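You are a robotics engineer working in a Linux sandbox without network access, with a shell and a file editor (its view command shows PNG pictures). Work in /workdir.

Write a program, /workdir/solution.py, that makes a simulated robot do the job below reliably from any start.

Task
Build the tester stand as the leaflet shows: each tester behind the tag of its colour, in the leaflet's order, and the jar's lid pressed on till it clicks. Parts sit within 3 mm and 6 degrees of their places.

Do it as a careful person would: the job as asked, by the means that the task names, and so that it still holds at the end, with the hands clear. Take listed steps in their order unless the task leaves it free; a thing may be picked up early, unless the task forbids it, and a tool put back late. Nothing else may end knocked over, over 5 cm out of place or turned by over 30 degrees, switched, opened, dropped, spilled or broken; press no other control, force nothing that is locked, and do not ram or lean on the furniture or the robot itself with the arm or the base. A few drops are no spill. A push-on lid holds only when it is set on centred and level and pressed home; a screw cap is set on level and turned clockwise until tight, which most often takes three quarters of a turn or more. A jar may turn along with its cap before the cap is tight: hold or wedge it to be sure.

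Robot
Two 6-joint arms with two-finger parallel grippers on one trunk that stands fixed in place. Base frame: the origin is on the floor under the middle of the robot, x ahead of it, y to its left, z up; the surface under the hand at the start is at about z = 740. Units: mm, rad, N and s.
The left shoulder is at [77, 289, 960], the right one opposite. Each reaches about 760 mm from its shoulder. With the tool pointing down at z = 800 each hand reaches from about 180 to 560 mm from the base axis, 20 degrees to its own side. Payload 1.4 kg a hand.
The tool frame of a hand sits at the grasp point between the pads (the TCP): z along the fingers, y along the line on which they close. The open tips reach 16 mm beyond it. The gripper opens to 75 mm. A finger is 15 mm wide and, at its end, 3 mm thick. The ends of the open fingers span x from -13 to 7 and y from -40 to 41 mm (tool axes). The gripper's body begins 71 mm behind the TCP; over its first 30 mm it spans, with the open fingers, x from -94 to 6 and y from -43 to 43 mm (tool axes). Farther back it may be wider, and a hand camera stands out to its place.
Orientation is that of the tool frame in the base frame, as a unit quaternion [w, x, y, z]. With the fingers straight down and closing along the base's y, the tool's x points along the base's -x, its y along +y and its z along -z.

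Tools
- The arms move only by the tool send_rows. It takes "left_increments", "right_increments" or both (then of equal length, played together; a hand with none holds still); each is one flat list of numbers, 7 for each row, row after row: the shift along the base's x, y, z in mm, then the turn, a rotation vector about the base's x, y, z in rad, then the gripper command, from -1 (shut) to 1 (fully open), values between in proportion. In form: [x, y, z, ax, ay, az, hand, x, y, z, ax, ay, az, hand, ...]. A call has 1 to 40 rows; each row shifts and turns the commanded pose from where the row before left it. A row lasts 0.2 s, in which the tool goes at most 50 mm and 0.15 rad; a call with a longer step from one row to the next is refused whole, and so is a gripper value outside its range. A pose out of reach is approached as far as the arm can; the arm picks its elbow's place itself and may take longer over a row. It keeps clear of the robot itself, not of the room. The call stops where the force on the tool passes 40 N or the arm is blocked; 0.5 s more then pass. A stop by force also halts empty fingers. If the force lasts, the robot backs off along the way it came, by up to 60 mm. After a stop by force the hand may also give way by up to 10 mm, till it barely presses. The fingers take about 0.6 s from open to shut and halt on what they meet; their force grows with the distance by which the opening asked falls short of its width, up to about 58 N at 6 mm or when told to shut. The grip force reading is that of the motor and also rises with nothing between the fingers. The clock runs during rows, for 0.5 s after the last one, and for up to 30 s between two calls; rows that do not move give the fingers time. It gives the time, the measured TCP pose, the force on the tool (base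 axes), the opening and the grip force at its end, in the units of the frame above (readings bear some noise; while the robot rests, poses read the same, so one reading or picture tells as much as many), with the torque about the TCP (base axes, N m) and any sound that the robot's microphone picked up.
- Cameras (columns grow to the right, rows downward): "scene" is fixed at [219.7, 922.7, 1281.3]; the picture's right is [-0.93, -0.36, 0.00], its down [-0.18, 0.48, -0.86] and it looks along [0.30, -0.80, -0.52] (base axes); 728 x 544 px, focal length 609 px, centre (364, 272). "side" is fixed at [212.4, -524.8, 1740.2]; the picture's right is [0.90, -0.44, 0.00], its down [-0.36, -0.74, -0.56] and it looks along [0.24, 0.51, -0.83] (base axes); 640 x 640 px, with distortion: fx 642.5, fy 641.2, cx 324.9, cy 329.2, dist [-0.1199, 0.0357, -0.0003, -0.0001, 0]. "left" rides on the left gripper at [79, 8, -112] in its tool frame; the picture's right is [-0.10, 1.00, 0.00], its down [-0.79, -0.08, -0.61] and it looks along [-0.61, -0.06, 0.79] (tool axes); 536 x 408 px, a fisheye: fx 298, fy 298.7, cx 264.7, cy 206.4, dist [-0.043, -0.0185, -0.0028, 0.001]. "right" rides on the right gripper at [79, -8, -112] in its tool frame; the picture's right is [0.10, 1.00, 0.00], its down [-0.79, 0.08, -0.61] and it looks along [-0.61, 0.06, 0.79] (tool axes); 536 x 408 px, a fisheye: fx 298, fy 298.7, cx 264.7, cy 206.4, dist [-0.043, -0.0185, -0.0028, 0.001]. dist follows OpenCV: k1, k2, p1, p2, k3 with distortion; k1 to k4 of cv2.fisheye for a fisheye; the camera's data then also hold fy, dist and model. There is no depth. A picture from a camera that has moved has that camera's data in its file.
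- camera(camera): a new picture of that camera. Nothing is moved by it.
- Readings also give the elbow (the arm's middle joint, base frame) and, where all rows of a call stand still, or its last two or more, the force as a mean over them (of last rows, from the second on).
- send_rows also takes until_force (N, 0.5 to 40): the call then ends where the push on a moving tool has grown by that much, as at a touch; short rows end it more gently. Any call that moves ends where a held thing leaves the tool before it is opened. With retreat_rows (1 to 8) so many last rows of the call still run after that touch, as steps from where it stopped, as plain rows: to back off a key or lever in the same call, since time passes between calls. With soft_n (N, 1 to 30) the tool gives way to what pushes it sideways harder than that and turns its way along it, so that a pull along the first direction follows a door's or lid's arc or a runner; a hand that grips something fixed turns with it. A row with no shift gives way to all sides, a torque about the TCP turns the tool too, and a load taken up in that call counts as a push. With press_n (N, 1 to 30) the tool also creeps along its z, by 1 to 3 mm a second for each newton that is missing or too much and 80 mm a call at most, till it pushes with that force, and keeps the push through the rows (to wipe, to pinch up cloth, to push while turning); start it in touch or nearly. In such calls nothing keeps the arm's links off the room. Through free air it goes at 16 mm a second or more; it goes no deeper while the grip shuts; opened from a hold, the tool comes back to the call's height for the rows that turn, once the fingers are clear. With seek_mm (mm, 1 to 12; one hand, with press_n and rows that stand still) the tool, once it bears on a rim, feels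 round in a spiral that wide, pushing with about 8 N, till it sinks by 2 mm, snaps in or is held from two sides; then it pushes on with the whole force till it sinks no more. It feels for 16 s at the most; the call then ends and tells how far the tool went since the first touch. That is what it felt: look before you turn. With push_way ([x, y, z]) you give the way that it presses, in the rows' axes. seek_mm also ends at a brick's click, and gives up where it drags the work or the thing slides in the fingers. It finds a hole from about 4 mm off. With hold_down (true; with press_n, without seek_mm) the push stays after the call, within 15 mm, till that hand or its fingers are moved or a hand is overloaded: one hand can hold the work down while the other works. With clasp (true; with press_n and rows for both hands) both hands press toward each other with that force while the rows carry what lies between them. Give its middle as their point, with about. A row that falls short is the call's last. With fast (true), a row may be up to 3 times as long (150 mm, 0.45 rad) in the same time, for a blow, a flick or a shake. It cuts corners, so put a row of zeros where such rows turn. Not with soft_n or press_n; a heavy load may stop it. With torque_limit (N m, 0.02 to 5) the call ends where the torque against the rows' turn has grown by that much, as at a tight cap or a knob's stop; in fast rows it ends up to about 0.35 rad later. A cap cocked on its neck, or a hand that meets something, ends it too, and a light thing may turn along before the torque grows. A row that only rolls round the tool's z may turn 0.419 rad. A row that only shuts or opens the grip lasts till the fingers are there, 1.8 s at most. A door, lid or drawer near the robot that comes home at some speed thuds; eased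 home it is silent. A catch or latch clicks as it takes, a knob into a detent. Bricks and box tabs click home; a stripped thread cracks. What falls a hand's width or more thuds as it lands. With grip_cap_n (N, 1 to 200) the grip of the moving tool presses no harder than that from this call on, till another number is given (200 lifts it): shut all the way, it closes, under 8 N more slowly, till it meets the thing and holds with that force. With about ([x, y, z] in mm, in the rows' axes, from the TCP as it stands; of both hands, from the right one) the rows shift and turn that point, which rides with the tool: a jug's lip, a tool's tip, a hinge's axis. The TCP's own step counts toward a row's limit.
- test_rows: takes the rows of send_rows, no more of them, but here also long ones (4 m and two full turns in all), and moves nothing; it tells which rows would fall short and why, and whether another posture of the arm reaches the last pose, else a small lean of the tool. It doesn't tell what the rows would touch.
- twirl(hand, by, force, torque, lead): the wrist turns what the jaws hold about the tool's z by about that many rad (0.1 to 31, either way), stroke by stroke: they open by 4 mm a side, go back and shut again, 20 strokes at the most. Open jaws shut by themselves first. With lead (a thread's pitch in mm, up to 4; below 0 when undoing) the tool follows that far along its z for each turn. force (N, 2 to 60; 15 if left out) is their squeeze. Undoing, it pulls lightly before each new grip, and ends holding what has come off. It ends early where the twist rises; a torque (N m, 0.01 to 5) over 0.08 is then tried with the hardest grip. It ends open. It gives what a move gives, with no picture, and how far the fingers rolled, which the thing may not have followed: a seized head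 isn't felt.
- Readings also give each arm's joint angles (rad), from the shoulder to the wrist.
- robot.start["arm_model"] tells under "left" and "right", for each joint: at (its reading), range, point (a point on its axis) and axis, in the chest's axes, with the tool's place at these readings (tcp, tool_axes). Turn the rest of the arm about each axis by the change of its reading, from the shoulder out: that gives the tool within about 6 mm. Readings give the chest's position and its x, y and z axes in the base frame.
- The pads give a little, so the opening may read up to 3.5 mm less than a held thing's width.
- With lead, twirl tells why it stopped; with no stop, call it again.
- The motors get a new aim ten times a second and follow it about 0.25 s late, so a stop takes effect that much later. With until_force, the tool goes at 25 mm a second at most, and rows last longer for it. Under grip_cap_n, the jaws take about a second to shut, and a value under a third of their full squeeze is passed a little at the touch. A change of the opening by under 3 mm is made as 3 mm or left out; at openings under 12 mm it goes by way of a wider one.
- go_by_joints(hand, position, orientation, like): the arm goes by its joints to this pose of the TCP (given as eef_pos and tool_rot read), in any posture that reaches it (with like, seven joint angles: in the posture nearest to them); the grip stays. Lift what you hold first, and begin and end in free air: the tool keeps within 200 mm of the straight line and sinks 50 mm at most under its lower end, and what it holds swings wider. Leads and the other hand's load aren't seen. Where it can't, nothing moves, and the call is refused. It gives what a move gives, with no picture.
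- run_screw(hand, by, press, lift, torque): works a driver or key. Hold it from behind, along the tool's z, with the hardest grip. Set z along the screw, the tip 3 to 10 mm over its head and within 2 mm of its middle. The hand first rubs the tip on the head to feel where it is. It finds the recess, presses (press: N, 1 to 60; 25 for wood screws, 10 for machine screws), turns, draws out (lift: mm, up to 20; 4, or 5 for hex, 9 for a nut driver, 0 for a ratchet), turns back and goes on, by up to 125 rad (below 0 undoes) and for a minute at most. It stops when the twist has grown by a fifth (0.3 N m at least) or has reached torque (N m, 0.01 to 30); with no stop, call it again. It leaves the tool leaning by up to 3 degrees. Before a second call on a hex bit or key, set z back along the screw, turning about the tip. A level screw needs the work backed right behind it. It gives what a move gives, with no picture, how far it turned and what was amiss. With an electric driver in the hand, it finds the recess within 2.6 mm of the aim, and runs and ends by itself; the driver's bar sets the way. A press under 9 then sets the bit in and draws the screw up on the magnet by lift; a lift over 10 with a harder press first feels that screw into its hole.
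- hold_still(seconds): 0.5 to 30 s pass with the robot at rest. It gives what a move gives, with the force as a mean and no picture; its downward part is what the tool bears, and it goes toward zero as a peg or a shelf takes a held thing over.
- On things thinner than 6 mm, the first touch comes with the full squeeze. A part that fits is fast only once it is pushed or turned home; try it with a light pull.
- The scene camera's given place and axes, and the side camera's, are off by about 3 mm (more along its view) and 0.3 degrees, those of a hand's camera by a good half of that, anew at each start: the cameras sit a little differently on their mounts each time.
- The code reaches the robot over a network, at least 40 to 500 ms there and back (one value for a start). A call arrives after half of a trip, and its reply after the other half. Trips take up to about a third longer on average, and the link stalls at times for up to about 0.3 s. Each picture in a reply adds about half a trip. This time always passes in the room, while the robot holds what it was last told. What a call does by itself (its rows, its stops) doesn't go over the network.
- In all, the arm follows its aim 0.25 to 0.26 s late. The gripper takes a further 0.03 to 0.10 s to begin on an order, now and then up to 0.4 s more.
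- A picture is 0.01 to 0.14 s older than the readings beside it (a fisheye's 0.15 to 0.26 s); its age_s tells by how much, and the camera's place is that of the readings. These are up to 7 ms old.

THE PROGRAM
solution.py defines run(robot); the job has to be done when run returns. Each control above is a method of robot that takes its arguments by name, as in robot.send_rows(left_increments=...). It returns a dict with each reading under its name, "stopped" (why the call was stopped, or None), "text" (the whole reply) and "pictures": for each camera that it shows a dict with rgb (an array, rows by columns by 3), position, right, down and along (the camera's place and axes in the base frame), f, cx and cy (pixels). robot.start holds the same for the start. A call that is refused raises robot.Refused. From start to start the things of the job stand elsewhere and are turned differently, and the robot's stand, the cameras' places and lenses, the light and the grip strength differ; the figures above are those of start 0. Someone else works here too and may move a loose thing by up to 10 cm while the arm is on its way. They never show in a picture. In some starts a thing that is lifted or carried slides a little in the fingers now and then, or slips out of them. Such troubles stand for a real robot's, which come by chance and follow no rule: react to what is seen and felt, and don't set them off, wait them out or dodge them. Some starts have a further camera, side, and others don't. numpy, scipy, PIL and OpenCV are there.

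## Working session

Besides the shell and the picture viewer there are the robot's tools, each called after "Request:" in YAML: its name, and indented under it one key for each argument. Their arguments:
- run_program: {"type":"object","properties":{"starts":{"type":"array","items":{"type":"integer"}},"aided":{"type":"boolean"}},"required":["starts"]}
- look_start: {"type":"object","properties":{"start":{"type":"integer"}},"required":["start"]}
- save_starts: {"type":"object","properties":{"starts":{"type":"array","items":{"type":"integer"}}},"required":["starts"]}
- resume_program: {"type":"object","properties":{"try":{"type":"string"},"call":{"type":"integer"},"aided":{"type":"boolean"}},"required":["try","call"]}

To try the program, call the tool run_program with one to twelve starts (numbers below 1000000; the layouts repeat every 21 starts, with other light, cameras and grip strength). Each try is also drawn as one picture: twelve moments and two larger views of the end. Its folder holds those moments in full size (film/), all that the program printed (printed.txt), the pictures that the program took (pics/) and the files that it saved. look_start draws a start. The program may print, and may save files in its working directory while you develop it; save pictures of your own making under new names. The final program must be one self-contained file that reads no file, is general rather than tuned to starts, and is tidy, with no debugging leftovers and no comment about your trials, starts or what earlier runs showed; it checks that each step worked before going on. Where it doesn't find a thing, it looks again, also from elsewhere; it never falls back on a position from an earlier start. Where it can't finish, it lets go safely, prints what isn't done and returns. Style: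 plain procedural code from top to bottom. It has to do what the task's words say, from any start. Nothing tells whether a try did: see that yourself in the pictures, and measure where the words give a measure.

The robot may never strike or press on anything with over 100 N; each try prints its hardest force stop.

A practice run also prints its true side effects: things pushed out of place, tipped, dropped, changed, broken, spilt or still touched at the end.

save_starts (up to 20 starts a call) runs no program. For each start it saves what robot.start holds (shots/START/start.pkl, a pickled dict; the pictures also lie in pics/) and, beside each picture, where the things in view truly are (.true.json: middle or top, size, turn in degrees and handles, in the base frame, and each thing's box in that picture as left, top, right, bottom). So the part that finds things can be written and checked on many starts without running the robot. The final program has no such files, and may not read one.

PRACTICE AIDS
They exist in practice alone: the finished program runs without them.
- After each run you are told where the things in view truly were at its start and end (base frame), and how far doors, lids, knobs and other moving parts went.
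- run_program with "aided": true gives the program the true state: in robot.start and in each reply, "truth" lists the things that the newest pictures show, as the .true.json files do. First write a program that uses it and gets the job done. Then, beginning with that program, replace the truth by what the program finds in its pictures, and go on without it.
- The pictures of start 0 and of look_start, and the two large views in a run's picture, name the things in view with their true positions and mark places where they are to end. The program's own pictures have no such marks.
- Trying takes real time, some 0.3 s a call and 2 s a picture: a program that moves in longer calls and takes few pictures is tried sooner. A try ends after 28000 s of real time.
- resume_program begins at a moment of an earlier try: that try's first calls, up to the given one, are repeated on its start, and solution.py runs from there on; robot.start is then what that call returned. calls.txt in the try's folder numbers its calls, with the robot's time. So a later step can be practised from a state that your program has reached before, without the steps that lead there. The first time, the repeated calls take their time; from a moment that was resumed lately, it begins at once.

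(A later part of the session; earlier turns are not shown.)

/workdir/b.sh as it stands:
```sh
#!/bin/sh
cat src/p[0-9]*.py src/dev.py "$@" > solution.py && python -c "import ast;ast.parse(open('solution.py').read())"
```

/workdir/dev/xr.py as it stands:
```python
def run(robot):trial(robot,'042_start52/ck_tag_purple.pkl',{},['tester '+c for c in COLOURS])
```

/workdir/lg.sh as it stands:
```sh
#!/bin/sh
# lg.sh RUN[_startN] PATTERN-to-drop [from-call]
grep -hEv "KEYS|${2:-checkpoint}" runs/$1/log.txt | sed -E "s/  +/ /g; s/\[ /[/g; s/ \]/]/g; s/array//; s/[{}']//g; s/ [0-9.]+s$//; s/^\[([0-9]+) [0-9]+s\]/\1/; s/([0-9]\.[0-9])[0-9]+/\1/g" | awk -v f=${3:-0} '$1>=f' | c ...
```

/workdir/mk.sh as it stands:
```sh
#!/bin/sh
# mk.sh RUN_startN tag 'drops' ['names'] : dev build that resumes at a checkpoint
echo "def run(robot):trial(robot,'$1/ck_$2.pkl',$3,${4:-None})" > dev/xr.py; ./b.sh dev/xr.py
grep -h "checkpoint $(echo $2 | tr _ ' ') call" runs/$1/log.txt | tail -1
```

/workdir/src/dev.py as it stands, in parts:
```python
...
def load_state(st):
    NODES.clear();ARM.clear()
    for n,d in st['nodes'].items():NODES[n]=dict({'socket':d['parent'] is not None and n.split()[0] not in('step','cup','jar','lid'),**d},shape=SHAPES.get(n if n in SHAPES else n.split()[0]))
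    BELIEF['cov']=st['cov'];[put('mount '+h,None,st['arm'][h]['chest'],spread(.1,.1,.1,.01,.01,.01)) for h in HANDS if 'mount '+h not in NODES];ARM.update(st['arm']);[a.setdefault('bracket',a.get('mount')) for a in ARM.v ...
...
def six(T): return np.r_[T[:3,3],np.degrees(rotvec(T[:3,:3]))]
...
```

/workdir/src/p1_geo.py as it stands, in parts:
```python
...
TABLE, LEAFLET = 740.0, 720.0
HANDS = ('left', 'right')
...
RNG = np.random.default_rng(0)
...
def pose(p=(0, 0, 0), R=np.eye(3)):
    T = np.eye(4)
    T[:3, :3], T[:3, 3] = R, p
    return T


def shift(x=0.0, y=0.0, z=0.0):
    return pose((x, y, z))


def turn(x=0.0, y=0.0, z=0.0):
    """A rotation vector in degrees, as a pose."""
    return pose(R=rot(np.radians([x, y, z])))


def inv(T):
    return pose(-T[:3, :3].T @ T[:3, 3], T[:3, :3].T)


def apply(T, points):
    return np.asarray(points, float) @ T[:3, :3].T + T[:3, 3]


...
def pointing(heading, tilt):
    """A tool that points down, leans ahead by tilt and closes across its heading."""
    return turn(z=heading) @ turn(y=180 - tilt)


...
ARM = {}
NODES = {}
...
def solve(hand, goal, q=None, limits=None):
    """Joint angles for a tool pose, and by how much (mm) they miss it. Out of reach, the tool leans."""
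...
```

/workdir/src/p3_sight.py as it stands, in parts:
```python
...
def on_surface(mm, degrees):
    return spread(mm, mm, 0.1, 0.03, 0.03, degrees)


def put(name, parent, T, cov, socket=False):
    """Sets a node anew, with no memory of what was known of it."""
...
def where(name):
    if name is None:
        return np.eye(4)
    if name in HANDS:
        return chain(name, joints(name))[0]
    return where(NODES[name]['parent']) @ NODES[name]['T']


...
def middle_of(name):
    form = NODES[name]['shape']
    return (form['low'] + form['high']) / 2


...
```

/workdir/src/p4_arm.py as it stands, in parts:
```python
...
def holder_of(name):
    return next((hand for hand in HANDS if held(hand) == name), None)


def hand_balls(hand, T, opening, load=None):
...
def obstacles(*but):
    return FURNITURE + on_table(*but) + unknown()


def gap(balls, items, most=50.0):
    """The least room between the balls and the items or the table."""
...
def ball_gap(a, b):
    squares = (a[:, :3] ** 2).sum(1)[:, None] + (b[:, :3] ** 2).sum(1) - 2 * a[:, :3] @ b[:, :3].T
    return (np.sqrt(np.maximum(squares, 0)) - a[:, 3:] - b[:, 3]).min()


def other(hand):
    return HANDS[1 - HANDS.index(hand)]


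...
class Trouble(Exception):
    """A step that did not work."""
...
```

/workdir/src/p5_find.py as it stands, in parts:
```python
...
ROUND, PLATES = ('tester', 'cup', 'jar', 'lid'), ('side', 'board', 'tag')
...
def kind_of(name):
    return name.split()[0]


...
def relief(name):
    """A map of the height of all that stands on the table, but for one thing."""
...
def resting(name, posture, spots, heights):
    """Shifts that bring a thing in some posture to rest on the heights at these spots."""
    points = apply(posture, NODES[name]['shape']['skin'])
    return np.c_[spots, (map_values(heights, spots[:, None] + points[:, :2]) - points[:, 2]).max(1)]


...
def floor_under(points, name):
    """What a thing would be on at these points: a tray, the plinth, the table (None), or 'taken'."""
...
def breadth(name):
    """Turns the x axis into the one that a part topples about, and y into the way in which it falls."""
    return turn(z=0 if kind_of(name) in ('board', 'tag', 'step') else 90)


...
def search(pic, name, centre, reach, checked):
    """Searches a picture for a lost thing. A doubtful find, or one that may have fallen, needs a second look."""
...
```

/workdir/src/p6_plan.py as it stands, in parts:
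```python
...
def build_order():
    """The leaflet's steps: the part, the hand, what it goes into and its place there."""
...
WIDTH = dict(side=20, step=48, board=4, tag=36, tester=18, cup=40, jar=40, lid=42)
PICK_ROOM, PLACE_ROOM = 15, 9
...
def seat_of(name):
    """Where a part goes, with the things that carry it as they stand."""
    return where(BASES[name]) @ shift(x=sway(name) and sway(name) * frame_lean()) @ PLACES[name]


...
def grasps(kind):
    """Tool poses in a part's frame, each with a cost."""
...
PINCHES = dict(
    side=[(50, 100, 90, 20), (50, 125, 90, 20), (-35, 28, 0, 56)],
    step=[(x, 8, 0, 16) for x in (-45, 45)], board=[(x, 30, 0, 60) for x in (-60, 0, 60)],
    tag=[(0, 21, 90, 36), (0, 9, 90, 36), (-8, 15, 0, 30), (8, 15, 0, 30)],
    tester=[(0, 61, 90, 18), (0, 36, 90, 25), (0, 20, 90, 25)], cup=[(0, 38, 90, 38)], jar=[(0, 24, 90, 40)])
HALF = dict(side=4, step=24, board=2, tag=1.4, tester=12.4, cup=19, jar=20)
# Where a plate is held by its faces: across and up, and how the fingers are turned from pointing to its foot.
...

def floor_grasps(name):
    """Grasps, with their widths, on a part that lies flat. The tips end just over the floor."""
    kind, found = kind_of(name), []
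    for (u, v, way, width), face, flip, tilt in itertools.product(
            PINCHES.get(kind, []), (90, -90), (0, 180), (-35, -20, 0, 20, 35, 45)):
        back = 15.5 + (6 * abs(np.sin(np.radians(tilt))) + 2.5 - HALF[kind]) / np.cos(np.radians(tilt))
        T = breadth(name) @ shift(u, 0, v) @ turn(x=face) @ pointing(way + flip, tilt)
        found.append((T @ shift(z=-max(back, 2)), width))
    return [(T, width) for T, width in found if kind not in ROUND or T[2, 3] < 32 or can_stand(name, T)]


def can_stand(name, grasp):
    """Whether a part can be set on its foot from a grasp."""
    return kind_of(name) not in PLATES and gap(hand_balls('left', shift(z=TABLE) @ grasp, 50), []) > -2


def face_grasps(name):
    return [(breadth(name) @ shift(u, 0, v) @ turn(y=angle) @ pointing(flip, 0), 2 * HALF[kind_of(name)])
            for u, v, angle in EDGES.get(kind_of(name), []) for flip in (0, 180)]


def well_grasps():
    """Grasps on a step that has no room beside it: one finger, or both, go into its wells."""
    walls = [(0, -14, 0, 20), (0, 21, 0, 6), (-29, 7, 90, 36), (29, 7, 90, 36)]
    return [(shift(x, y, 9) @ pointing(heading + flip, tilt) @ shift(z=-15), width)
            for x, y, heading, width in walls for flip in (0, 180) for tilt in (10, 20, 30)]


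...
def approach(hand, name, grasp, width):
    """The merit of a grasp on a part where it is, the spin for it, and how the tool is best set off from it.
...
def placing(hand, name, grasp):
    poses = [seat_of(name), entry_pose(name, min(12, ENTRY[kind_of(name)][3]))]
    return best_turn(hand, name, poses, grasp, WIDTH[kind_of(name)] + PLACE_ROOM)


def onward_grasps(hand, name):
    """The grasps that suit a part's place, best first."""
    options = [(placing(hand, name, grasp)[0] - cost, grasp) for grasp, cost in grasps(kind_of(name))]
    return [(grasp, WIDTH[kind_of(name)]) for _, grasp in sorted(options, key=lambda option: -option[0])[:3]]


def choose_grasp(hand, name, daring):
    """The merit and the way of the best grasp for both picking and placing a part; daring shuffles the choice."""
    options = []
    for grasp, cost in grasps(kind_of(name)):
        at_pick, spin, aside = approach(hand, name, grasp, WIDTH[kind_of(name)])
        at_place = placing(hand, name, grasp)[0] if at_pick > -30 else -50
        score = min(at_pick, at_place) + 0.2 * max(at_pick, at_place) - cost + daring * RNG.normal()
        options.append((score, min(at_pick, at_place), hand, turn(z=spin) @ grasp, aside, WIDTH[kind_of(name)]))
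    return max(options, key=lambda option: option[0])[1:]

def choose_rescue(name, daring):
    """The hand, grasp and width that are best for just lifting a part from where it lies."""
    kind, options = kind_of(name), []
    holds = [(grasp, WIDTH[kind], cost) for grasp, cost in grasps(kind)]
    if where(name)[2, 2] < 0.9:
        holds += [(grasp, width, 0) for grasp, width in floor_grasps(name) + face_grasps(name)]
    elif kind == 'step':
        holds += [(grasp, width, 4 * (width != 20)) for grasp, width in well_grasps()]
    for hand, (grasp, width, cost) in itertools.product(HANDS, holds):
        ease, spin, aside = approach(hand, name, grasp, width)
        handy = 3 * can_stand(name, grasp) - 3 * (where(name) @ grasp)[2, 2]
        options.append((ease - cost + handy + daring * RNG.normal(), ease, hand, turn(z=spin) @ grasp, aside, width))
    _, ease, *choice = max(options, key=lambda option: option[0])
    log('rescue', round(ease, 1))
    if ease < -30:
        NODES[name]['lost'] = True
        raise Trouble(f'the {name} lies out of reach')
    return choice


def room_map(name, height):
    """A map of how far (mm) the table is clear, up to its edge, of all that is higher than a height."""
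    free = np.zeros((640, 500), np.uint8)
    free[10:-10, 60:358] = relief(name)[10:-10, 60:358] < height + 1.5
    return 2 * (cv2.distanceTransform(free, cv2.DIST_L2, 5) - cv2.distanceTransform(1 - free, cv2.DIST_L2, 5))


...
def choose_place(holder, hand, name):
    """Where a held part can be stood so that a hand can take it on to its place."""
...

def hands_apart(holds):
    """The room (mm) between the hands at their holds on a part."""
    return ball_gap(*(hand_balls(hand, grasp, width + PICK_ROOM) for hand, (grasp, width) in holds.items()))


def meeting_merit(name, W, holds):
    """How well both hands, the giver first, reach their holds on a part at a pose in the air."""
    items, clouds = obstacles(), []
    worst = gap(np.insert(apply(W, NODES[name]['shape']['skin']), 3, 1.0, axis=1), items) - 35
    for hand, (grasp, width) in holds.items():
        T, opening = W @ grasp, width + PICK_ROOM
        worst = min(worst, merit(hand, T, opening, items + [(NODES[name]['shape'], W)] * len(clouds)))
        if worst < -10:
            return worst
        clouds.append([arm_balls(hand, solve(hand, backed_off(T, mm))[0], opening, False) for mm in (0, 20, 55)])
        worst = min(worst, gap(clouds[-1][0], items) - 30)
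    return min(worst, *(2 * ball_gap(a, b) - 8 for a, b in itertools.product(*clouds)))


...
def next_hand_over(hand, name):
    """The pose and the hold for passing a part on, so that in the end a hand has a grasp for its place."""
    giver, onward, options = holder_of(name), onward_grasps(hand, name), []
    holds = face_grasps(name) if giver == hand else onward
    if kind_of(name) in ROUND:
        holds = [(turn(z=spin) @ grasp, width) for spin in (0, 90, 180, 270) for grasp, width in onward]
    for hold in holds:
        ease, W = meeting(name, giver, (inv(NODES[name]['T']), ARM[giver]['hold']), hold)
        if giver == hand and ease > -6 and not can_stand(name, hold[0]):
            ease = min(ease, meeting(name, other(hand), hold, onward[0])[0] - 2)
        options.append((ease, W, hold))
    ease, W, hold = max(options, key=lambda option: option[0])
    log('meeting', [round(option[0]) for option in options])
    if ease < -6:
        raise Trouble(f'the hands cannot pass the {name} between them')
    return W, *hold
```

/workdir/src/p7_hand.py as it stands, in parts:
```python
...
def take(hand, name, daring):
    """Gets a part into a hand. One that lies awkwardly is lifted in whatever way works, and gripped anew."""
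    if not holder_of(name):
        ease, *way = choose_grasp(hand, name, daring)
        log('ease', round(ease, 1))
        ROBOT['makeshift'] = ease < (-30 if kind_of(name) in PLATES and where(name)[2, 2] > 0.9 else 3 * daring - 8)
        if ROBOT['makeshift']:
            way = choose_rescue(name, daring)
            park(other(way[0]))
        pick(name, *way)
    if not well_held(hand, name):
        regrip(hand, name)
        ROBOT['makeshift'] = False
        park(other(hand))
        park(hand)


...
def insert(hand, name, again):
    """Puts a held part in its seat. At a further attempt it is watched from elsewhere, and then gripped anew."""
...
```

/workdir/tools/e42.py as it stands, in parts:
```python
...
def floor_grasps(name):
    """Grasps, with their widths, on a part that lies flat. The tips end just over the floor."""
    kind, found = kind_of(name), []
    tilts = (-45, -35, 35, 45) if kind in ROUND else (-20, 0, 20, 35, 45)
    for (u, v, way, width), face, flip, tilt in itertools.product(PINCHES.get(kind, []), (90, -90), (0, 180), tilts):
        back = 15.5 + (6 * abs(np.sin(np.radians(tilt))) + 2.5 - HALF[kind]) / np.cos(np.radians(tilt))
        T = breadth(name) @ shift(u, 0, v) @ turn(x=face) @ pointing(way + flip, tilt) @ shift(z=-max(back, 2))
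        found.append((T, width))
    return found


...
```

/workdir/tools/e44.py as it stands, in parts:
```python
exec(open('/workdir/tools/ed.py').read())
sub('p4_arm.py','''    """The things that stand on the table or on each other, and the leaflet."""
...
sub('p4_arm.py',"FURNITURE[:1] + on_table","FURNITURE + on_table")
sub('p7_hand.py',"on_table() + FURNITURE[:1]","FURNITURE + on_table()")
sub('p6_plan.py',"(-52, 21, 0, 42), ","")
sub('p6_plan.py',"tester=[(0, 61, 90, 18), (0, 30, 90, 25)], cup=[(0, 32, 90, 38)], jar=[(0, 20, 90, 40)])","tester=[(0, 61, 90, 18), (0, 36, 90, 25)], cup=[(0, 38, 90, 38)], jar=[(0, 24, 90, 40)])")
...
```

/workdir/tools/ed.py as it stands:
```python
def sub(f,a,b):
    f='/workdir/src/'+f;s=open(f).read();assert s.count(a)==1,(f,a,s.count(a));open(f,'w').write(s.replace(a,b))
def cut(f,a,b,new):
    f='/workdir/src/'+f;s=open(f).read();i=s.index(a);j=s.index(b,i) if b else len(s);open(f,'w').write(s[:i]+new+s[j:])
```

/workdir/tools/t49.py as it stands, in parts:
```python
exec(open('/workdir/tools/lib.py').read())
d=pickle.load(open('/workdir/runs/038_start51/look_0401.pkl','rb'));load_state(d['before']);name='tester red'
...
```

```bash
cd /workdir && cat > tools/t64.py <<'E'
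exec(open('/workdir/tools/lib.py').read())
run,name=sys.argv[1:3];load_state(pickle.load(open(f'/workdir/runs/{run}/ck_{name}_refound.pkl','rb')));name=name.replace('_',' ')
NODES[name]['lost']=False
W=where(name);print(W.round(2),NODES[name]['parent'],[n for n in NODES if NODES[n]['lost']])
for g,w in floor_grasps(name):
    T=W@g;print(T[:3,3].round(),T[:3,2].round(2),[round(approach(h,name,g,w)[0]) for h in HANDS],[round(solve(h,T)[1]) for h in HANDS],can_stand(name,g))
E
python tools/t64.py 047_start70 cup; python tools/t64.py 047_start73 cup; grep -n "cup" src/p2_model.py
```

```text
[[ -0.01   0.3    0.96 468.41]
 [  0.01   0.96  -0.3  163.14]
 [ -1.     0.01  -0.02 761.93]
 [  0.     0.     0.     1.  ]] None []
[506. 152. 760.] [-0.54  0.16  0.83] [-100, -100] [377, 603] True
[506. 152. 760.] [-0.67  0.2   0.72] [-100, -100] [465, 343] True
[506. 151. 763.] [-0.68  0.22 -0.7 ] [-100, -566] [235, 536] True
[506. 152. 763.] [-0.56  0.18 -0.81] [-152, -219] [122, 189] True
[[  0.01  -0.99  -0.13 649.43]
 [  0.32  -0.12   0.94 357.58]
 [ -0.95  -0.05   0.32 761.53]
 [  0.     0.     0.     1.  ]] left tray []
[645. 395. 772.] [ 0.06 -0.8   0.59] [-100, -100] [156, 682] True
[644. 395. 773.] [ 0.08 -0.89  0.45] [-100, -100] [174, 737] True
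[644. 394. 775.] [ 0.1  -0.44 -0.89] [-89, -100] [59, 505] True
[644. 394. 775.] [ 0.08 -0.28 -0.96] [-97, -497] [67, 467] True
150:    'cup': [cylinder(0, 0, (0, 49), 18.7, 'brass', [0]), cylinder(0, 0, (49, 50), 19.6, 'brass', [50], False),
```

```bash
cd /workdir && python - <<'E'
exec(open('/workdir/tools/ed.py').read())
cut('p6_plan.py','def floor_grasps(name):','def can_stand(','''def floor_grasps(name):
    """Grasps, with their widths, on a part that lies flat. The tips end just over the floor.

    A round part can also be taken from a little to one side.
    """
    kind, found, (x, y) = kind_of(name), [], where(name)[2, :2]
    top = np.degrees(np.arctan2(y, x)) * (kind in ROUND)
    faces = [(90, roll) for roll in (0, 14, -14, 28, -28)] if kind in ROUND else [(90, 0), (-90, 0)]
    for (u, v, way, width), (face, roll), flip, tilt in itertools.product(
            PINCHES.get(kind, []), faces, (0, 180), (-35, -20, 0, 20, 35, 45)):
        angles = np.radians([tilt, roll])
        depth = (HALF[kind] - 2.5 - abs(np.sin(angles)) @ (6, width / 2 + 8)) / np.cos(angles).prod()
        T = turn(z=top + roll) @ breadth(name) @ shift(u, 0, v) @ turn(x=face) @ pointing(way + flip, tilt)
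        if depth > 1.5 or not roll:
            found.append((T @ shift(z=min(depth, 13.5) - 15.5), width))
    return [(T, width) for T, width in found if kind not in ROUND or T[2, 3] < 32 or can_stand(name, T)]


''')
sub('p6_plan.py','''    tester=[(0, 61, 90, 18), (0, 36, 90, 25), (0, 20, 90, 25)], cup=[(0, 38, 90, 38)], jar=[(0, 24, 90, 40)])''','''    tester=[(0, 61, 90, 18), (0, 36, 90, 25), (0, 20, 90, 25)],
    cup=[(0, 38, 90, 38), (0, 26, 90, 38), (0, 14, 90, 38)], jar=[(0, 24, 90, 40), (0, 11, 90, 40)])''')
E
./b.sh; cat tools/lib.py | head; sed -n 143,175p src/p2_model.py; python tools/t64.py 047_start70 cup | sort -t'[' -k4 | awk -F'[][]' '{split($6,a,","); if(a[1]>-30||a[2]>-30)print}' | head -12;  python tools/t64.py 047_start73 cup | awk -F'[][]' '{split($6,a,","); if(a[1]>-45||a[2]>-45)print}' | head -12
```

```text
import sys,glob,os
sys.path[:0]=['/workdir/tools']
_src=''.join(open(f).read() for f in sorted(glob.glob('/workdir/src/p[0-9]*.py')))+open('/workdir/src/dev.py').read()
exec(compile(_src,'all','exec'))
from mont import mont
def log(*a): print(*a)
def truth(s):
    T={}
    for f in glob.glob(f'/workdir/shots/{s}/pics/*.true.json'):
        for t in json.load(open(f))['things']: T[(t['name'],tuple(t['centre']))]=t

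SHAPES = {name: shape(solids) for name, solids in {
    'plinth': plinth_solids(),
    'step': step_solids(),
    'side': side_solids(),
    'board': [box(span(111), span(2), (10, 60), 'board')]
             + [box(xs, span(2), (0, 10), 'board') for xs in ((-111, -99.4), span(90.6), (99.4, 111))],
    'cup': [cylinder(0, 0, (0, 49), 18.7, 'brass', [0]), cylinder(0, 0, (49, 50), 19.6, 'brass', [50], False),
            disc(0, 0, 50, 17.4, 'dark'),
            cylinder(0, 0, (50, 80), 11, 'paper', [], False)],
    'jar': [cylinder(0, 0, (2, 32), 20, 'glass', [2]), cylinder(0, 0, (32, 42), 18.3, 'glass', [42]),
            disc(0, 0, 42, 16.3, 'glass', (12, 'beans'))],
    'lid': [cylinder(0, 0, (0, 13.2), 20.8, 'lid')],
    'left tray': tray_solids(129.5, -172, 107.3, [(span(120), span(9.3), 27.4)]
                             + [((-123, 13), span(11, y), 19.6) for y in (45, 88)]),
    'right tray': tray_solids(128.3, -183, 94, [(span(105), span(18.2, y), 18) for y in (0, 60.5)]
                              + [(span(105), span(8, y), 16) for y in (-114, -154)]),
    **{'tag ' + c: [box(span(17.8), span(1.4), (0.15, 29.85), c)] for c in COLOURS},
    **{'tester ' + c: tester_solids(c) for c in COLOURS},
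    'finger +': finger_solids(1),
    'finger -': finger_solids(-1),
    'palm': [box((-90, 8), span(44), (-88, -62), 'finger', False),
             cylinder(-45, 0, (-280, -88), 36, 'finger', [], False)],
}.items()}


def crossing(solid, eye, rays):
    """Where rays enter and leave a solid, and the normal at the entry."""
    if 'planes' in solid:
        normals = solid['planes'][:, :3]
        rate = rays @ normals.T
        t = -(normals @ eye + solid['planes'][:, 3]) / np.where(abs(rate) < 1e-9, 1e-9, rate)
        entries = np.where(rate <= -1e-9, t, -np.inf)
 [  0.     0.     0.     1.  ]] None []
 [  0.01   0.96  -0.3  163.14]
 [ -1.     0.01  -0.02 761.93]
[[ -0.01   0.3    0.96 468.41]
[479. 158. 768.] [ 0.38  0.12 -0.92] [-1, -60] [0, 30] False
[493. 154. 767.] [ 0.06  0.24 -0.97] [1, -104] [0, 74] False
[481. 159. 764.] [ 0.31 -0.1  -0.95] [10, -107] [0, 77] False
[477. 162. 767.] [ 0.61 -0.37 -0.7 ] [10, -109] [0, 79] False
[489. 158. 767.] [ 0.61 -0.37 -0.7 ] [10, -111] [0, 81] False
[493. 156. 763.] [ 0.31 -0.1  -0.95] [10, -112] [0, 82] False
[478. 162. 768.] [ 0.48 -0.36 -0.8 ] [10, -126] [0, 96] False
[490. 158. 767.] [ 0.48 -0.36 -0.8 ] [10, -129] [0, 99] False
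[[  0.01  -0.99  -0.13 649.43]
 [  0.32  -0.12   0.94 357.58]
 [ -0.95  -0.05   0.32 761.53]
 [  0.     0.     0.     1.  ]] left tray []
[643. 395. 780.] [ 0.24 -0.26 -0.94] [-20, -482] [39, 452] True
[643. 396. 780.] [ 0.23 -0.43 -0.87] [-9, -100] [26, 492] True
[644. 384. 777.] [ 0.24 -0.26 -0.94] [-18, -473] [37, 443] True
[645. 382. 776.] [ 0.23 -0.   -0.97] [-7, -435] [23, 405] False
[645. 380. 775.] [ 0.2   0.34 -0.92] [4, -462] [14, 432] False
[645. 378. 775.] [ 0.14  0.64 -0.76] [1, -315] [18, 285] False
[646. 376. 774.] [ 0.09  0.82 -0.57] [-11, -365] [28, 335] False
[645. 380. 775.] [ 0.2   0.34 -0.92] [-5, -100] [22, 317] False
```

```bash
cd /workdir && grep -l "next_hand_over\|choose_rescue" tools/*.py; for f in $(grep -l "next_hand_over" tools/*.py | tail -1); do cat $f; done
```

```text
tools/e42.py
tools/e44.py
tools/t44.py
exec(open('/workdir/tools/lib.py').read())
def lay(name,tray,x,y,yaw,lean):
    P=turn(z=yaw_of(where(tray))+yaw)@breadth(name)@turn(x=lean)@inv(breadth(name))@shift(z=-middle_of(name)[2]);c=apply(where(tray),[x,y,0])[:2]
    W=pose(resting(name,P,c[None],cv2.erode(relief(name),np.ones((5,5))))[0])@P;put(name,tray,inv(where(tray))@W,on_surface(1,1))
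def plan(name,hand):
    t=time.time()
    try:
        h,g,a,w=choose_rescue(name,0);T=where(name)@g@a;print(' pick',h,w,'tilt',np.degrees(np.arccos(-T[2,2])).round(),g[:3,3].round(),worst(hand_balls(h,T,w+15),[name])[0],solve(h,T)[1].round(1))
        put(name,h,inv(g),on_surface(1,1));ARM[h]['hold']=w
        while not can_stand(name,g):
            W,g,w=next_hand_over(hand,name);h=other(h)
            print(' ',h,g[:3,3].round(),g[:3,2].round(1),W[:3,3].round(),round(time.time()-t));put(name,h,inv(g),on_surface(1,1));ARM[h]['hold']=w
            if h==hand:return
        print(' down',six(choose_place(h,hand,name)).round(),round(time.time()-t))
    except Trouble as e:print(' ',e)
if __name__=='__main__':
  for ck,name,hand,tray,x,y,yaw,lean in (('side_2','step 1','left','left tray',15,-43,2,180),('side_2','step 1','left','left tray',15,-55,2,90),('board','tester red','right','right tray',-30,-60,100,90),('board','tester red','right','right tray',0,-70,10,90)):
        load_state(pickle.load(open(f'runs/029_start24/ck_{ck}.pkl','rb')));lay(name,tray,x,y,yaw,lean);print(name,lean,apply(where(name),middle_of(name)).round());plan(name,hand)
```

```bash
cd /workdir && cat > tools/e64.py <<'E'
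# coverage of fallen poses: e64.py name ck n seed
exec(open('/workdir/tools/lib.py').read())
def log(*a):pass
def lay(name,c,yaw,lean):
    P=turn(z=yaw)@breadth(name)@turn(x=lean)@inv(breadth(name))@shift(z=-middle_of(name)[2])
    hs=relief(name);r=resting(name,P,c[None],cv2.erode(hs,np.ones((5,5))))[0];W=pose(r)@P
    low=apply(W,NODES[name]['shape']['skin'])[:,2].min()
    fl=floor_under(c[None],name)[0]
    if fl=='taken' or fl=='plinth' or low>TABLE+ (7 if rng.random()<.7 else 22) or gap(np.insert(apply(W,NODES[name]['shape']['skin']),3,0,axis=1)+[0,0,1,0],obstacles(name))<-1:return False
    put(name,fl,inv(where(fl))@W,on_surface(1,1));return True
def plan(name,hand):
    try:
        h,g,a,w=choose_rescue(name,0);e=approach(h,name,g,w)[0];o='%s%d'%(h[0],e)
        put(name,h,inv(g),on_surface(1,1));ARM[h]['hold']=w
        for k in range(4):
            if can_stand(name,g):choose_place(h,hand,name);return o+' down'
            W,g,w=next_hand_over(hand,name);h=other(h);o+='>'
            put(name,h,inv(g),on_surface(1,1));ARM[h]['hold']=w
            if h==hand:return o
        return 'FAIL loop'
    except Trouble as e:return 'FAIL '+str(e)
name,ck,n,seed=sys.argv[1].replace('_',' '),sys.argv[2],int(sys.argv[3]),int(sys.argv[4]);rng=np.random.default_rng(seed)
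hand={j[0]:j[1] for j in build_order()}[name];runs=sorted(glob.glob('runs/047_start*/ck_%s.pkl'%ck));out=[]
while len(out)<n:
    f=runs[rng.integers(len(runs))];load_state(pickle.load(open(f,'rb')))
    for h in HANDS:ARM[h]['read']=solve(h,shift(330,420 if h=='left' else -420,1000)@pointing(0,0))[0]
    a,b=where(name)[:2,3],seat_of(name)[:2,3];c=a+(b-a)*max(0,rng.uniform(-.5,1))+rng.normal(size=2)*35;yaw=rng.uniform(-180,180)
    if not lay(name,c,yaw,90):continue
    r=plan(name,hand);out.append(r)
    if 'FAIL' in r or int(re.search(r'-?\d+',r)[0])<-12:print(f[9:16],c.round(),round(yaw),round(where(name)[2,3]),r)
import collections;print(name,collections.Counter(re.sub(r'-?\d+','',r) for r in out))
E
(timeout 550 python tools/e64.py cup tester_purple 60 1 > viz/a.txt 2>&1 &) ; timeout 550 python tools/e64.py jar tester_purple 50 1; sleep 20; cat viz/a.txt
```

```text
start74 [ 510. -176.] -17 996 FAIL the hands cannot pass the jar between them
start69 [317. -76.] 15 991 FAIL the hands cannot pass the jar between them
start72 [405. -97.] -6 997 FAIL the hands cannot pass the jar between them
start65 [440.   2.] 35 1000 FAIL the hands cannot pass the jar between them
start67 [ 530. -162.] 97 999 FAIL the hands cannot pass the jar between them
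start67 [ 528. -195.] -43 999 FAIL the hands cannot pass the jar between them
start75 [ 502. -156.] -42 995 FAIL the hands cannot pass the jar between them
start73 [422. -80.] 65 999 FAIL the hands cannot pass the jar between them
start72 [ 516. -165.] -29 999 FAIL the hands cannot pass the jar between them
jar Counter({'r down': 20, 'r> down': 15, 'FAIL the hands cannot pass the jar between them': 9, 'l down': 4, 'l>': 2})
start74 [492. 265.] -71 1001 FAIL the hands cannot pass the cup between them
start73 [643. 320.] -86 988 FAIL the hands cannot pass the cup between them
start64 [619. 156.] 81 991 FAIL the hands cannot pass the cup between them
start69 [512. 270.] 10 991 FAIL the hands cannot pass the cup between them
start67 [556. 242.] 32 993 FAIL the hands cannot pass the cup between them
start73 [649. 323.] -87 988 FAIL the hands cannot pass the cup between them
start65 [606. 451.] 103 949 l-15> down
start67 [527. 269.] 40 993 FAIL the hands cannot pass the cup between them
start64 [650. 323.] 89 985 FAIL the hands cannot pass the cup between them
start65 [455. 371.] -34 1001 FAIL the hands cannot pass the cup between them
start68 [449. 259.] 19 992 FAIL the hands cannot pass the cup between them
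start69 [466. 251.] -62 991 FAIL the hands cannot pass the cup between them
start74 [467. 241.] 9 998 FAIL the hands cannot pass the cup between them
cup Counter({'l> down': 31, 'l down': 17, 'FAIL the hands cannot pass the cup between them': 12})
```

```bash
cd /workdir && cat > tools/e65.py <<'E'
exec(open('/workdir/tools/lib.py').read())
def log(*a):pass
load_state(pickle.load(open('runs/047_start74/ck_tester_purple.pkl','rb')))
for h in HANDS:ARM[h]['read']=solve(h,shift(330,420 if h=='left' else -420,1000)@pointing(0,0))[0]
for name,hand in (('cup','left'),('jar','right'),('tester red','right')):
  kind=kind_of(name);on=onward_grasps(hand,name);print(name,[np.degrees(np.arccos(-g[2,2])).round() for g,w in on])
  for (u,v,way,w) in PINCHES[kind]+[(0,7,90,40)]:
    for flip in (0,180):
      o=[]
      for tilt in (-35,-20,0,20,35,45):
        g=breadth(name)@shift(u,0,v)@turn(x=90)@pointing(way+flip,tilt)@shift(z=-2)
        ha=max(hands_apart({hand:(g,w),other(hand):(turn(z=s)@G,W)}) for s in (0,90,180,270) for G,W in on)
        put(name,hand,inv(g),on_surface(1,1));ARM[hand]['hold']=w
        try:next_hand_over(hand,name);r='ok'
        except Trouble:r='--'
        o.append('%4d %s%s'%(ha,r,'S' if can_stand(name,g) else ' '))
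      print('  v',v,'flip',flip,*o)
  load_state(pickle.load(open('runs/047_start74/ck_tester_purple.pkl','rb')))
E
timeout 570 python tools/e65.py
```

```text
cup [np.float64(10.0), np.float64(0.0), np.float64(30.0)]
  v 38 flip 0  -23 --S   -8 --    -3 --     7 ok    13 ok    16 ok 
  v 38 flip 180   22 ok    21 ok    18 ok    14 ok     0 --    -7 --S
  v 26 flip 0  -16 --S   -5 --     1 --    14 ok    17 ok    19 ok 
  v 26 flip 180   25 ok    25 ok    22 ok    18 ok     8 ok    -1 --S
  v 14 flip 0  -14 --    -3 --     4 ok    18 ok    21 ok    23 ok 
  v 14 flip 180   30 ok    29 ok    28 ok    22 ok     4 ok    -1 -- 
  v 7 flip 0  -14 --    -2 --     7 ok    22 ok    25 ok    29 ok 
  v 7 flip 180   34 ok    33 ok    33 ok    19 ok     4 --     1 -- 
jar [np.float64(40.0), np.float64(30.0), np.float64(50.0)]
  v 24 flip 0  -16 --S   -4 --    -4 --     7 ok    12 ok    15 ok 
  v 24 flip 180   22 ok    20 ok    18 ok    14 ok     1 --    -4 --S
  v 11 flip 0   -9 --    -3 --     1 --    14 ok    18 ok    18 ok 
  v 11 flip 180   24 ok    24 ok    21 ok    19 ok    -2 --    -2 -- 
  v 7 flip 0  -10 --    -4 --     3 --    16 ok    18 ok    19 ok 
  v 7 flip 180   26 ok    26 ok    23 ok    19 ok     0 --    -1 -- 
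tester red [np.float64(40.0), np.float64(50.0), np.float64(60.0)]
  v 61 flip 0   -6 --S   -4 --S   -3 --     0 --     2 --     4 ok 
  v 61 flip 180    6 ok     7 ok     6 ok     3 --     0 --S   -3 --S
  v 36 flip 0    0 --S    0 --     5 ok    12 ok    16 ok    18 ok 
  v 36 flip 180   19 ok    20 ok    21 ok    17 ok     8 ok     4 okS
  v 20 flip 0    0 --S    3 --    13 ok    23 ok    28 ok    30 ok 
  v 20 flip 180   30 ok    31 ok    34 ok    28 ok    19 ok    14 ok 
  v 7 flip 0    4 ok    12 ok    24 ok    37 ok    43 ok    44 ok 
  v 7 flip 180   45 ok    46 ok    48 ok    39 ok    31 ok    19 ok 
```

```bash
cd /workdir && python - <<'E'
exec(open('/workdir/tools/ed.py').read())
sub('p6_plan.py','''    return [(T, width) for T, width in found if kind not in ROUND or T[2, 3] < 32 or can_stand(name, T)]
''','''    return found
''')
sub('p6_plan.py','''    options = [(placing(hand, name, grasp)[0] - cost, grasp) for grasp, cost in grasps(kind_of(name))]
    return [(grasp, WIDTH[kind_of(name)]) for _, grasp in sorted(options, key=lambda option: -option[0])[:3]]
''','''    options = [(placing(hand, name, grasp)[0] - cost, grasp) for grasp, cost in grasps(kind_of(name))]
    return [(grasp, WIDTH[kind_of(name)]) for _, grasp in sorted(options, key=lambda option: -option[0])[:3]]


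def all_round(holds):
    return [(turn(z=spin) @ grasp, width) for grasp, width in holds for spin in range(0, 360, 45)]


def hands_apart(holds):
    """The room (mm) between the hands at their holds on a part."""
    return ball_gap(*(hand_balls(hand, grasp, width + PICK_ROOM) for hand, (grasp, width) in holds.items()))
''')
cut('p6_plan.py','def choose_rescue(','def room_map(','''def choose_rescue(placer, name, daring):
    """The hand and the hold that are best for just lifting a part from where it lies.

    On a round part that cannot be stood up from it, the hold has to leave room for the other hand.
    """
    kind, options, takers = kind_of(name), [], all_round(onward_grasps(placer, name))
    holds = [(grasp, WIDTH[kind], cost) for grasp, cost in grasps(kind)]
    if where(name)[2, 2] < 0.9:
        holds += [(grasp, width, 0) for grasp, width in floor_grasps(name) + face_grasps(name)]
    elif kind == 'step':
        holds += [(grasp, width, 4 * (width != 20)) for grasp, width in well_grasps()]
    for hand, (grasp, width, cost) in itertools.product(HANDS, holds):
        ease, spin, aside = approach(hand, name, grasp, width)
        handy = 3 * can_stand(name, grasp) - 3 * (where(name) @ grasp)[2, 2]
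        if ease > -30:
            options.append((ease - cost + handy + daring * RNG.normal(), hand, turn(z=spin) @ grasp, aside, width))
    for _, hand, grasp, aside, width in sorted(options, key=lambda option: -option[0]):
        if (kind not in ROUND or can_stand(name, grasp)
                or any(hands_apart({hand: (grasp, width), other(hand): hold}) > 8 for hold in takers)):
            log('rescue', round(_, 1))
            return hand, grasp, aside, width
    NODES[name]['lost'] = True
    raise Trouble(f'the {name} lies out of reach')


''')
s=open('/workdir/src/p6_plan.py').read();i=s.rindex('def hands_apart(');j=s.index('def meeting_merit(');open('/workdir/src/p6_plan.py','w').write(s[:i]+s[j:])
sub('p6_plan.py','''    holds = face_grasps(name) if giver == hand else onward
    if kind_of(name) in ROUND:
        holds = [(turn(z=spin) @ grasp, width) for spin in (0, 90, 180, 270) for grasp, width in onward]
''','''    holds = all_round(onward) if kind_of(name) in ROUND else face_grasps(name) if giver == hand else onward
''')
sub('p7_hand.py','choose_rescue(name, daring)','choose_rescue(hand, name, daring)')
E
./b.sh; sed -i 's/choose_rescue(name,0)/choose_rescue(hand,name,0)/' tools/e64.py; (timeout 550 python tools/e64.py cup tester_purple 60 1 > viz/a.txt 2>&1 &) ; time timeout 550 python tools/e64.py jar tester_purple 50 1; sleep 45; cat viz/a.txt
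```

```text
start65 [440.   2.] 35 1000 FAIL the hands cannot pass the jar between them
start67 [ 528. -195.] -43 1003 FAIL the hands cannot pass the jar between them
start65 [512. -86.] 27 1000 FAIL the hands cannot pass the jar between them
jar Counter({'r down': 20, 'r> down': 20, 'l down': 4, 'l>': 3, 'FAIL the hands cannot pass the jar between them': 3})
start65 [606. 451.] 103 949 l-15> down
cup Counter({'l> down': 44, 'l down': 16})
real	6m15.257s
user	6m12.865s
sys	0m0.162s
```

```bash
cd /workdir && cat > tools/e66.py <<'E'
exec(open('/workdir/tools/e64.py').read().split("name,ck,n,seed")[0])
rng=np.random.default_rng(0)
def log(*a):print(*a)
for s,c,yaw in ((65,(440,2),35),(67,(528,-195),-43),(65,(512,-86),27)):
    load_state(pickle.load(open(f'runs/047_start{s}/ck_tester_purple.pkl','rb')))
    for h in HANDS:ARM[h]['read']=solve(h,shift(330,420 if h=='left' else -420,1000)@pointing(0,0))[0]
    while not lay('jar',np.array(c,float),yaw,90):pass
    print(plan('jar','right'),holder_of('jar'),six(inv(NODES['jar']['T'])),[np.degrees(np.arccos(-g[2,2])).round() for g,w in onward_grasps('right','jar')])
E
python tools/e66.py
```

```text
rescue 12.6
meeting [-100, -100, -14, -100, -100, -100, -100, -100, -100, -100, -18, -100, -100, -100, -100, -100, -100, -100, -100, -100, -100, -100, -100, -100]
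FAIL the hands cannot pass the jar between them right [-5.46 -1.36 21.95 -8.55 69.63 12.21] [np.float64(40.0), np.float64(30.0), np.float64(50.0)]
rescue 12.2
meeting [-100, -100, -11, -100, -100, -100, -100, -100, -100, -100, -12, -100, -100, -100, -100, -100, -100, -100, -100, -100, -100, -100, -100, -100]
FAIL the hands cannot pass the jar between them right [-5.46 -1.36 21.95 -8.55 69.63 12.21] [np.float64(30.0), np.float64(40.0), np.float64(50.0)]
rescue 12.5
meeting [-100, -100, -11, -100, -100, -100, -100, -100, -100, -100, -39, -100, -100, -100, -100, -100, -100, -100, -100, -100, -100, -100, -100, -100]
FAIL the hands cannot pass the jar between them right [-5.46 -1.36 21.95 -8.55 69.63 12.21] [np.float64(40.0), np.float64(30.0), np.float64(50.0)]
```

```bash
cd /workdir && python - <<'E'
exec(open('/workdir/tools/ed.py').read())
cut('p6_plan.py','    for hand, (grasp, width, cost) in itertools.product(HANDS, holds):','def room_map(','''    for hand, (grasp, width, cost) in itertools.product(HANDS, holds):
        ease, spin, aside = approach(hand, name, grasp, width)
        if ease < -30:
            continue
        score = ease - cost - 3 * (where(name) @ grasp)[2, 2] + daring * RNG.normal()
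        if can_stand(name, grasp):
            score += 3
        elif kind in ROUND:
            score += 2 * min(0, max(hands_apart({hand: (grasp, width), other(hand): hold}) for hold in takers) - 15)
        options.append((score, hand, turn(z=spin) @ grasp, aside, width))
    if not options:
        NODES[name]['lost'] = True
        raise Trouble(f'the {name} lies out of reach')
    log('rescue', round(max(option[0] for option in options), 1))
    return max(options, key=lambda option: option[0])[1:]


''')
E
./b.sh; python tools/e66.py | grep -v meeting; (timeout 520 python tools/e64.py tester_green tester_yellow 50 2 > viz/a.txt 2>&1 &) ; time timeout 520 python tools/e64.py jar tester_purple 40 3; sleep 15; cat viz/a.txt
```

```text
rescue 11.1
l8> right [  2.12   2.12  31.   136.93  56.72 -63.85] [np.float64(40.0), np.float64(30.0), np.float64(50.0)]
rescue 11.9
r9> down left [  0.     3.    31.    97.52  97.52 -45.48] [np.float64(30.0), np.float64(40.0), np.float64(50.0)]
rescue 11.8
r9> down left [  0.     3.    31.    97.52  97.52 -45.48] [np.float64(40.0), np.float64(30.0), np.float64(50.0)]
jar Counter({'r down': 16, 'r> down': 15, 'l>': 6, 'l down': 3})
real	5m9.410s
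user	5m6.922s
sys	0m0.151s
```

```bash
cd /workdir && sleep 100; cat viz/a.txt; pgrep -f e64 ; ./mk.sh 047_start70 cup_refound '{}' "['cup','jar','lid']"
```

```text
14390
14393
[739 1472s] == checkpoint cup refound call 739
```

Request:
resume_program:
  try: "047_start70"
  call: 739

```text
start 70: the program ran to its end; ended at 1464 s after 44 calls; force stops 0; side effects: ts cup is still touched; picture: runs/048_start70/film.png
truly, at the start (base frame, mm): pink stone plinth middle [472.0, 35.0, 750.0], turned 121.0 degrees; stepped side middle [582.0, 401.0, 825.0], turned 4.0 degrees; stepped side middle [625.0, 404.0, 825.0], turned 4.0 degrees; wooden step middle [404.0, 332.0, 754.0], turned -86.0 degrees; wooden step middle [479.0, 338.0, 754.0], turned -86.0 degrees; name board middle [541.0, 342.0, 778.0], turned -86.0 degrees; red scent tag middle [485.0, -230.0, 763.0], turned -93.0 degrees; red tester middle [594.0, -306.0, 784.0], turned -93.0 degrees; orange scent tag middle [476.0, -370.0, 763.0], turned -93.0 degrees; orange tester middle [658.0, -240.0, 784.0], turned -93.0 degrees; yellow scent tag middle [445.0, -227.0, 763.0], turned -93.0 degrees; yellow tester middle [654.0, -310.0, 784.0], turned -93.0 degrees; green scent tag middle [480.0, -300.0, 763.0], turned -93.0 degrees; green tester middle [590.0, -376.0, 784.0], turned -93.0 degrees; blue scent tag middle [436.0, -367.0, 763.0], turned -93.0 degrees; blue tester middle [650.0, -380.0, 784.0], turned -93.0 degrees
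truly, at the end (base frame, mm): pink stone plinth middle [416.0, 25.0, 750.0], turned -33.0 degrees; stepped side middle [511.0, -3.0, 825.0], turned -33.0 degrees; stepped side middle [352.0, 100.0, 825.0], turned -33.0 degrees; wooden step middle [440.0, 61.0, 832.0], turned -33.0 degrees; wooden step middle [412.0, 19.0, 798.0], turned -33.0 degrees; name board middle [458.0, 91.0, 905.0], turned -33.0 degrees; red scent tag middle [383.0, 80.0, 846.0], turned -33.0 degrees; red tester middle [394.0, 99.0, 864.0], turned -44.0 degrees; orange scent tag middle [431.0, 48.0, 846.0], turned -33.0 degrees; orange tester middle [444.0, 68.0, 864.0], turned -43.0 degrees; yellow scent tag middle [480.0, 16.0, 846.0], turned -33.0 degrees; yellow tester middle [493.0, 36.0, 864.0], turned -54.0 degrees; green scent tag middle [355.0, 37.0, 812.0], turned -33.0 degrees; green tester middle [367.0, 57.0, 830.0], turned -35.0 degrees; blue scent tag middle [404.0, 6.0, 812.0], turned -33.0 degrees; blue tester middle [416.0, 26.0, 830.0], turned -43.0 degrees
Trying again, as the right hand was stopped on its way.
Trying again, as the right hand was stopped on its way.
Trying again, as the right hand was stopped on its way.
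Trying again, as the right hand was stopped on its way.
Trying again, as the right hand was stopped on its way.
Trying again, as the right hand was stopped on its way.
Trying again, as the right hand was stopped on its way.
Trying again, as the right hand was stopped on its way.
Trying again, as the right hand was stopped on its way.
Trying again, as the right hand was stopped on its way.
gave up cup the cup could not be put in its place
```

```bash
cd /workdir && cat viz/a.txt; ./lg.sh 048_start70 "checkpoint|guess|look|inhand" | head -50;  ./mk.sh 047_start73 cup_refound '{}' "['cup','jar','lid']"
```

```text
start71 [ 521. -118.] -149 940 r-14 down
tester green Counter({'r down': 23, 'r> down': 22, 'l down': 3, 'l>': 2})
739 ease -142.1
739 rescue 12.8
740 PICK left cup [-1.8 0.0 25.3] 110.0 38 0.0
748 over cup -0.2
751 shut [-1.3 1.9 -1.8 -0.2 -0.7 0.0] 39.5
753 meeting [-100, -100, 4, -100, -100, -100, -10, -100, -100, -100, 4, -100, -100, -100, -16, -100, -100, -100, 4, -100, -100, -100, -12, -100]
753 HAND OVER left [384.5 -85. 991.4 52.5 -5.6 -60.1] [-0. -3. 48. -122.0 122.0 10.6]
764 over cup -1.2
768 shut [-1.5 -0.1 -1.0 -0.0 -0.2 0.1] 39.3
773 SET DOWN right [280.0 -81.1 740. 0. 0. -60.]
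774 !! None [right hand out of reach, approached as far as the arm can: row 8 (row 8: the arm would meet the other arm; short by 18.0 mm and 0.1 rad)]
774 TROUBLE the right hand was stopped on its way
774 SET DOWN right [280.0 -81.1 740. 0. 0. -60.]
775 !! None [right hand out of reach, approached as far as the arm can: row 3 (row 3: the arm would meet the other arm; short by 21.0 mm and 0.0 rad)]
775 TROUBLE the right hand was stopped on its way
775 SET DOWN right [280.0 -81.1 740. 0. 0. -60.]
776 !! None [right hand out of reach, approached as far as the arm can: row 2 (row 2: the arm would meet the other arm; short by 6.0 mm and 0.0 rad)]
776 TROUBLE the right hand was stopped on its way
776 SET DOWN right [280.0 -81.1 740. 0. 0. -60.]
777 !! None [right hand out of reach, approached as far as the arm can: row 2 (row 2: the arm would meet the other arm; short by 9.0 mm and 0.0 rad)]
777 TROUBLE the right hand was stopped on its way
777 SET DOWN right [280.0 -81.1 740. 0. 0. -60.]
778 !! None [right hand out of reach, approached as far as the arm can: row 2 (row 2: the arm would meet the other arm; short by 9.0 mm and 0.0 rad)]
778 TROUBLE the right hand was stopped on its way
778 SET DOWN right [280.0 -81.1 740. 0. 0. -60.]
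779 !! None [right hand out of reach, approached as far as the arm can: row 2 (row 2: the arm would meet the other arm; short by 13.0 mm and 0.0 rad)]
779 TROUBLE the right hand was stopped on its way
779 SET DOWN right [280.0 -81.1 740. 0. 0. -60.]
780 !! None [right hand out of reach, approached as far as the arm can: row 2 (row 2: the arm would meet the other arm; short by 14.0 mm and 0.0 rad)]
780 TROUBLE the right hand was stopped on its way
780 SET DOWN right [280.0 -81.1 740. 0. 0. -60.]
781 !! None [right hand out of reach, approached as far as the arm can: row 2 (row 2: the arm would meet the other arm; short by 15.0 mm and 0.0 rad)]
781 TROUBLE the right hand was stopped on its way
781 SET DOWN right [280.0 -81.1 740. 0. 0. -60.]
782 !! None [right hand out of reach, approached as far as the arm can: row 2 (row 2: the arm would meet the other arm; short by 13.0 mm and 0.0 rad)]
782 TROUBLE the right hand was stopped on its way
782 SET DOWN right [280.0 -81.1 740. 0. 0. -60.]
783 !! None [right hand out of reach, approached as far as the arm can: row 2 (row 2: the arm would meet the other arm; short by 14.0 mm and 0.0 rad)]
783 TROUBLE the right hand was stopped on its way
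783 GAVE UP the cup could not be put in its place
[635 1422s] == checkpoint cup refound call 635
```

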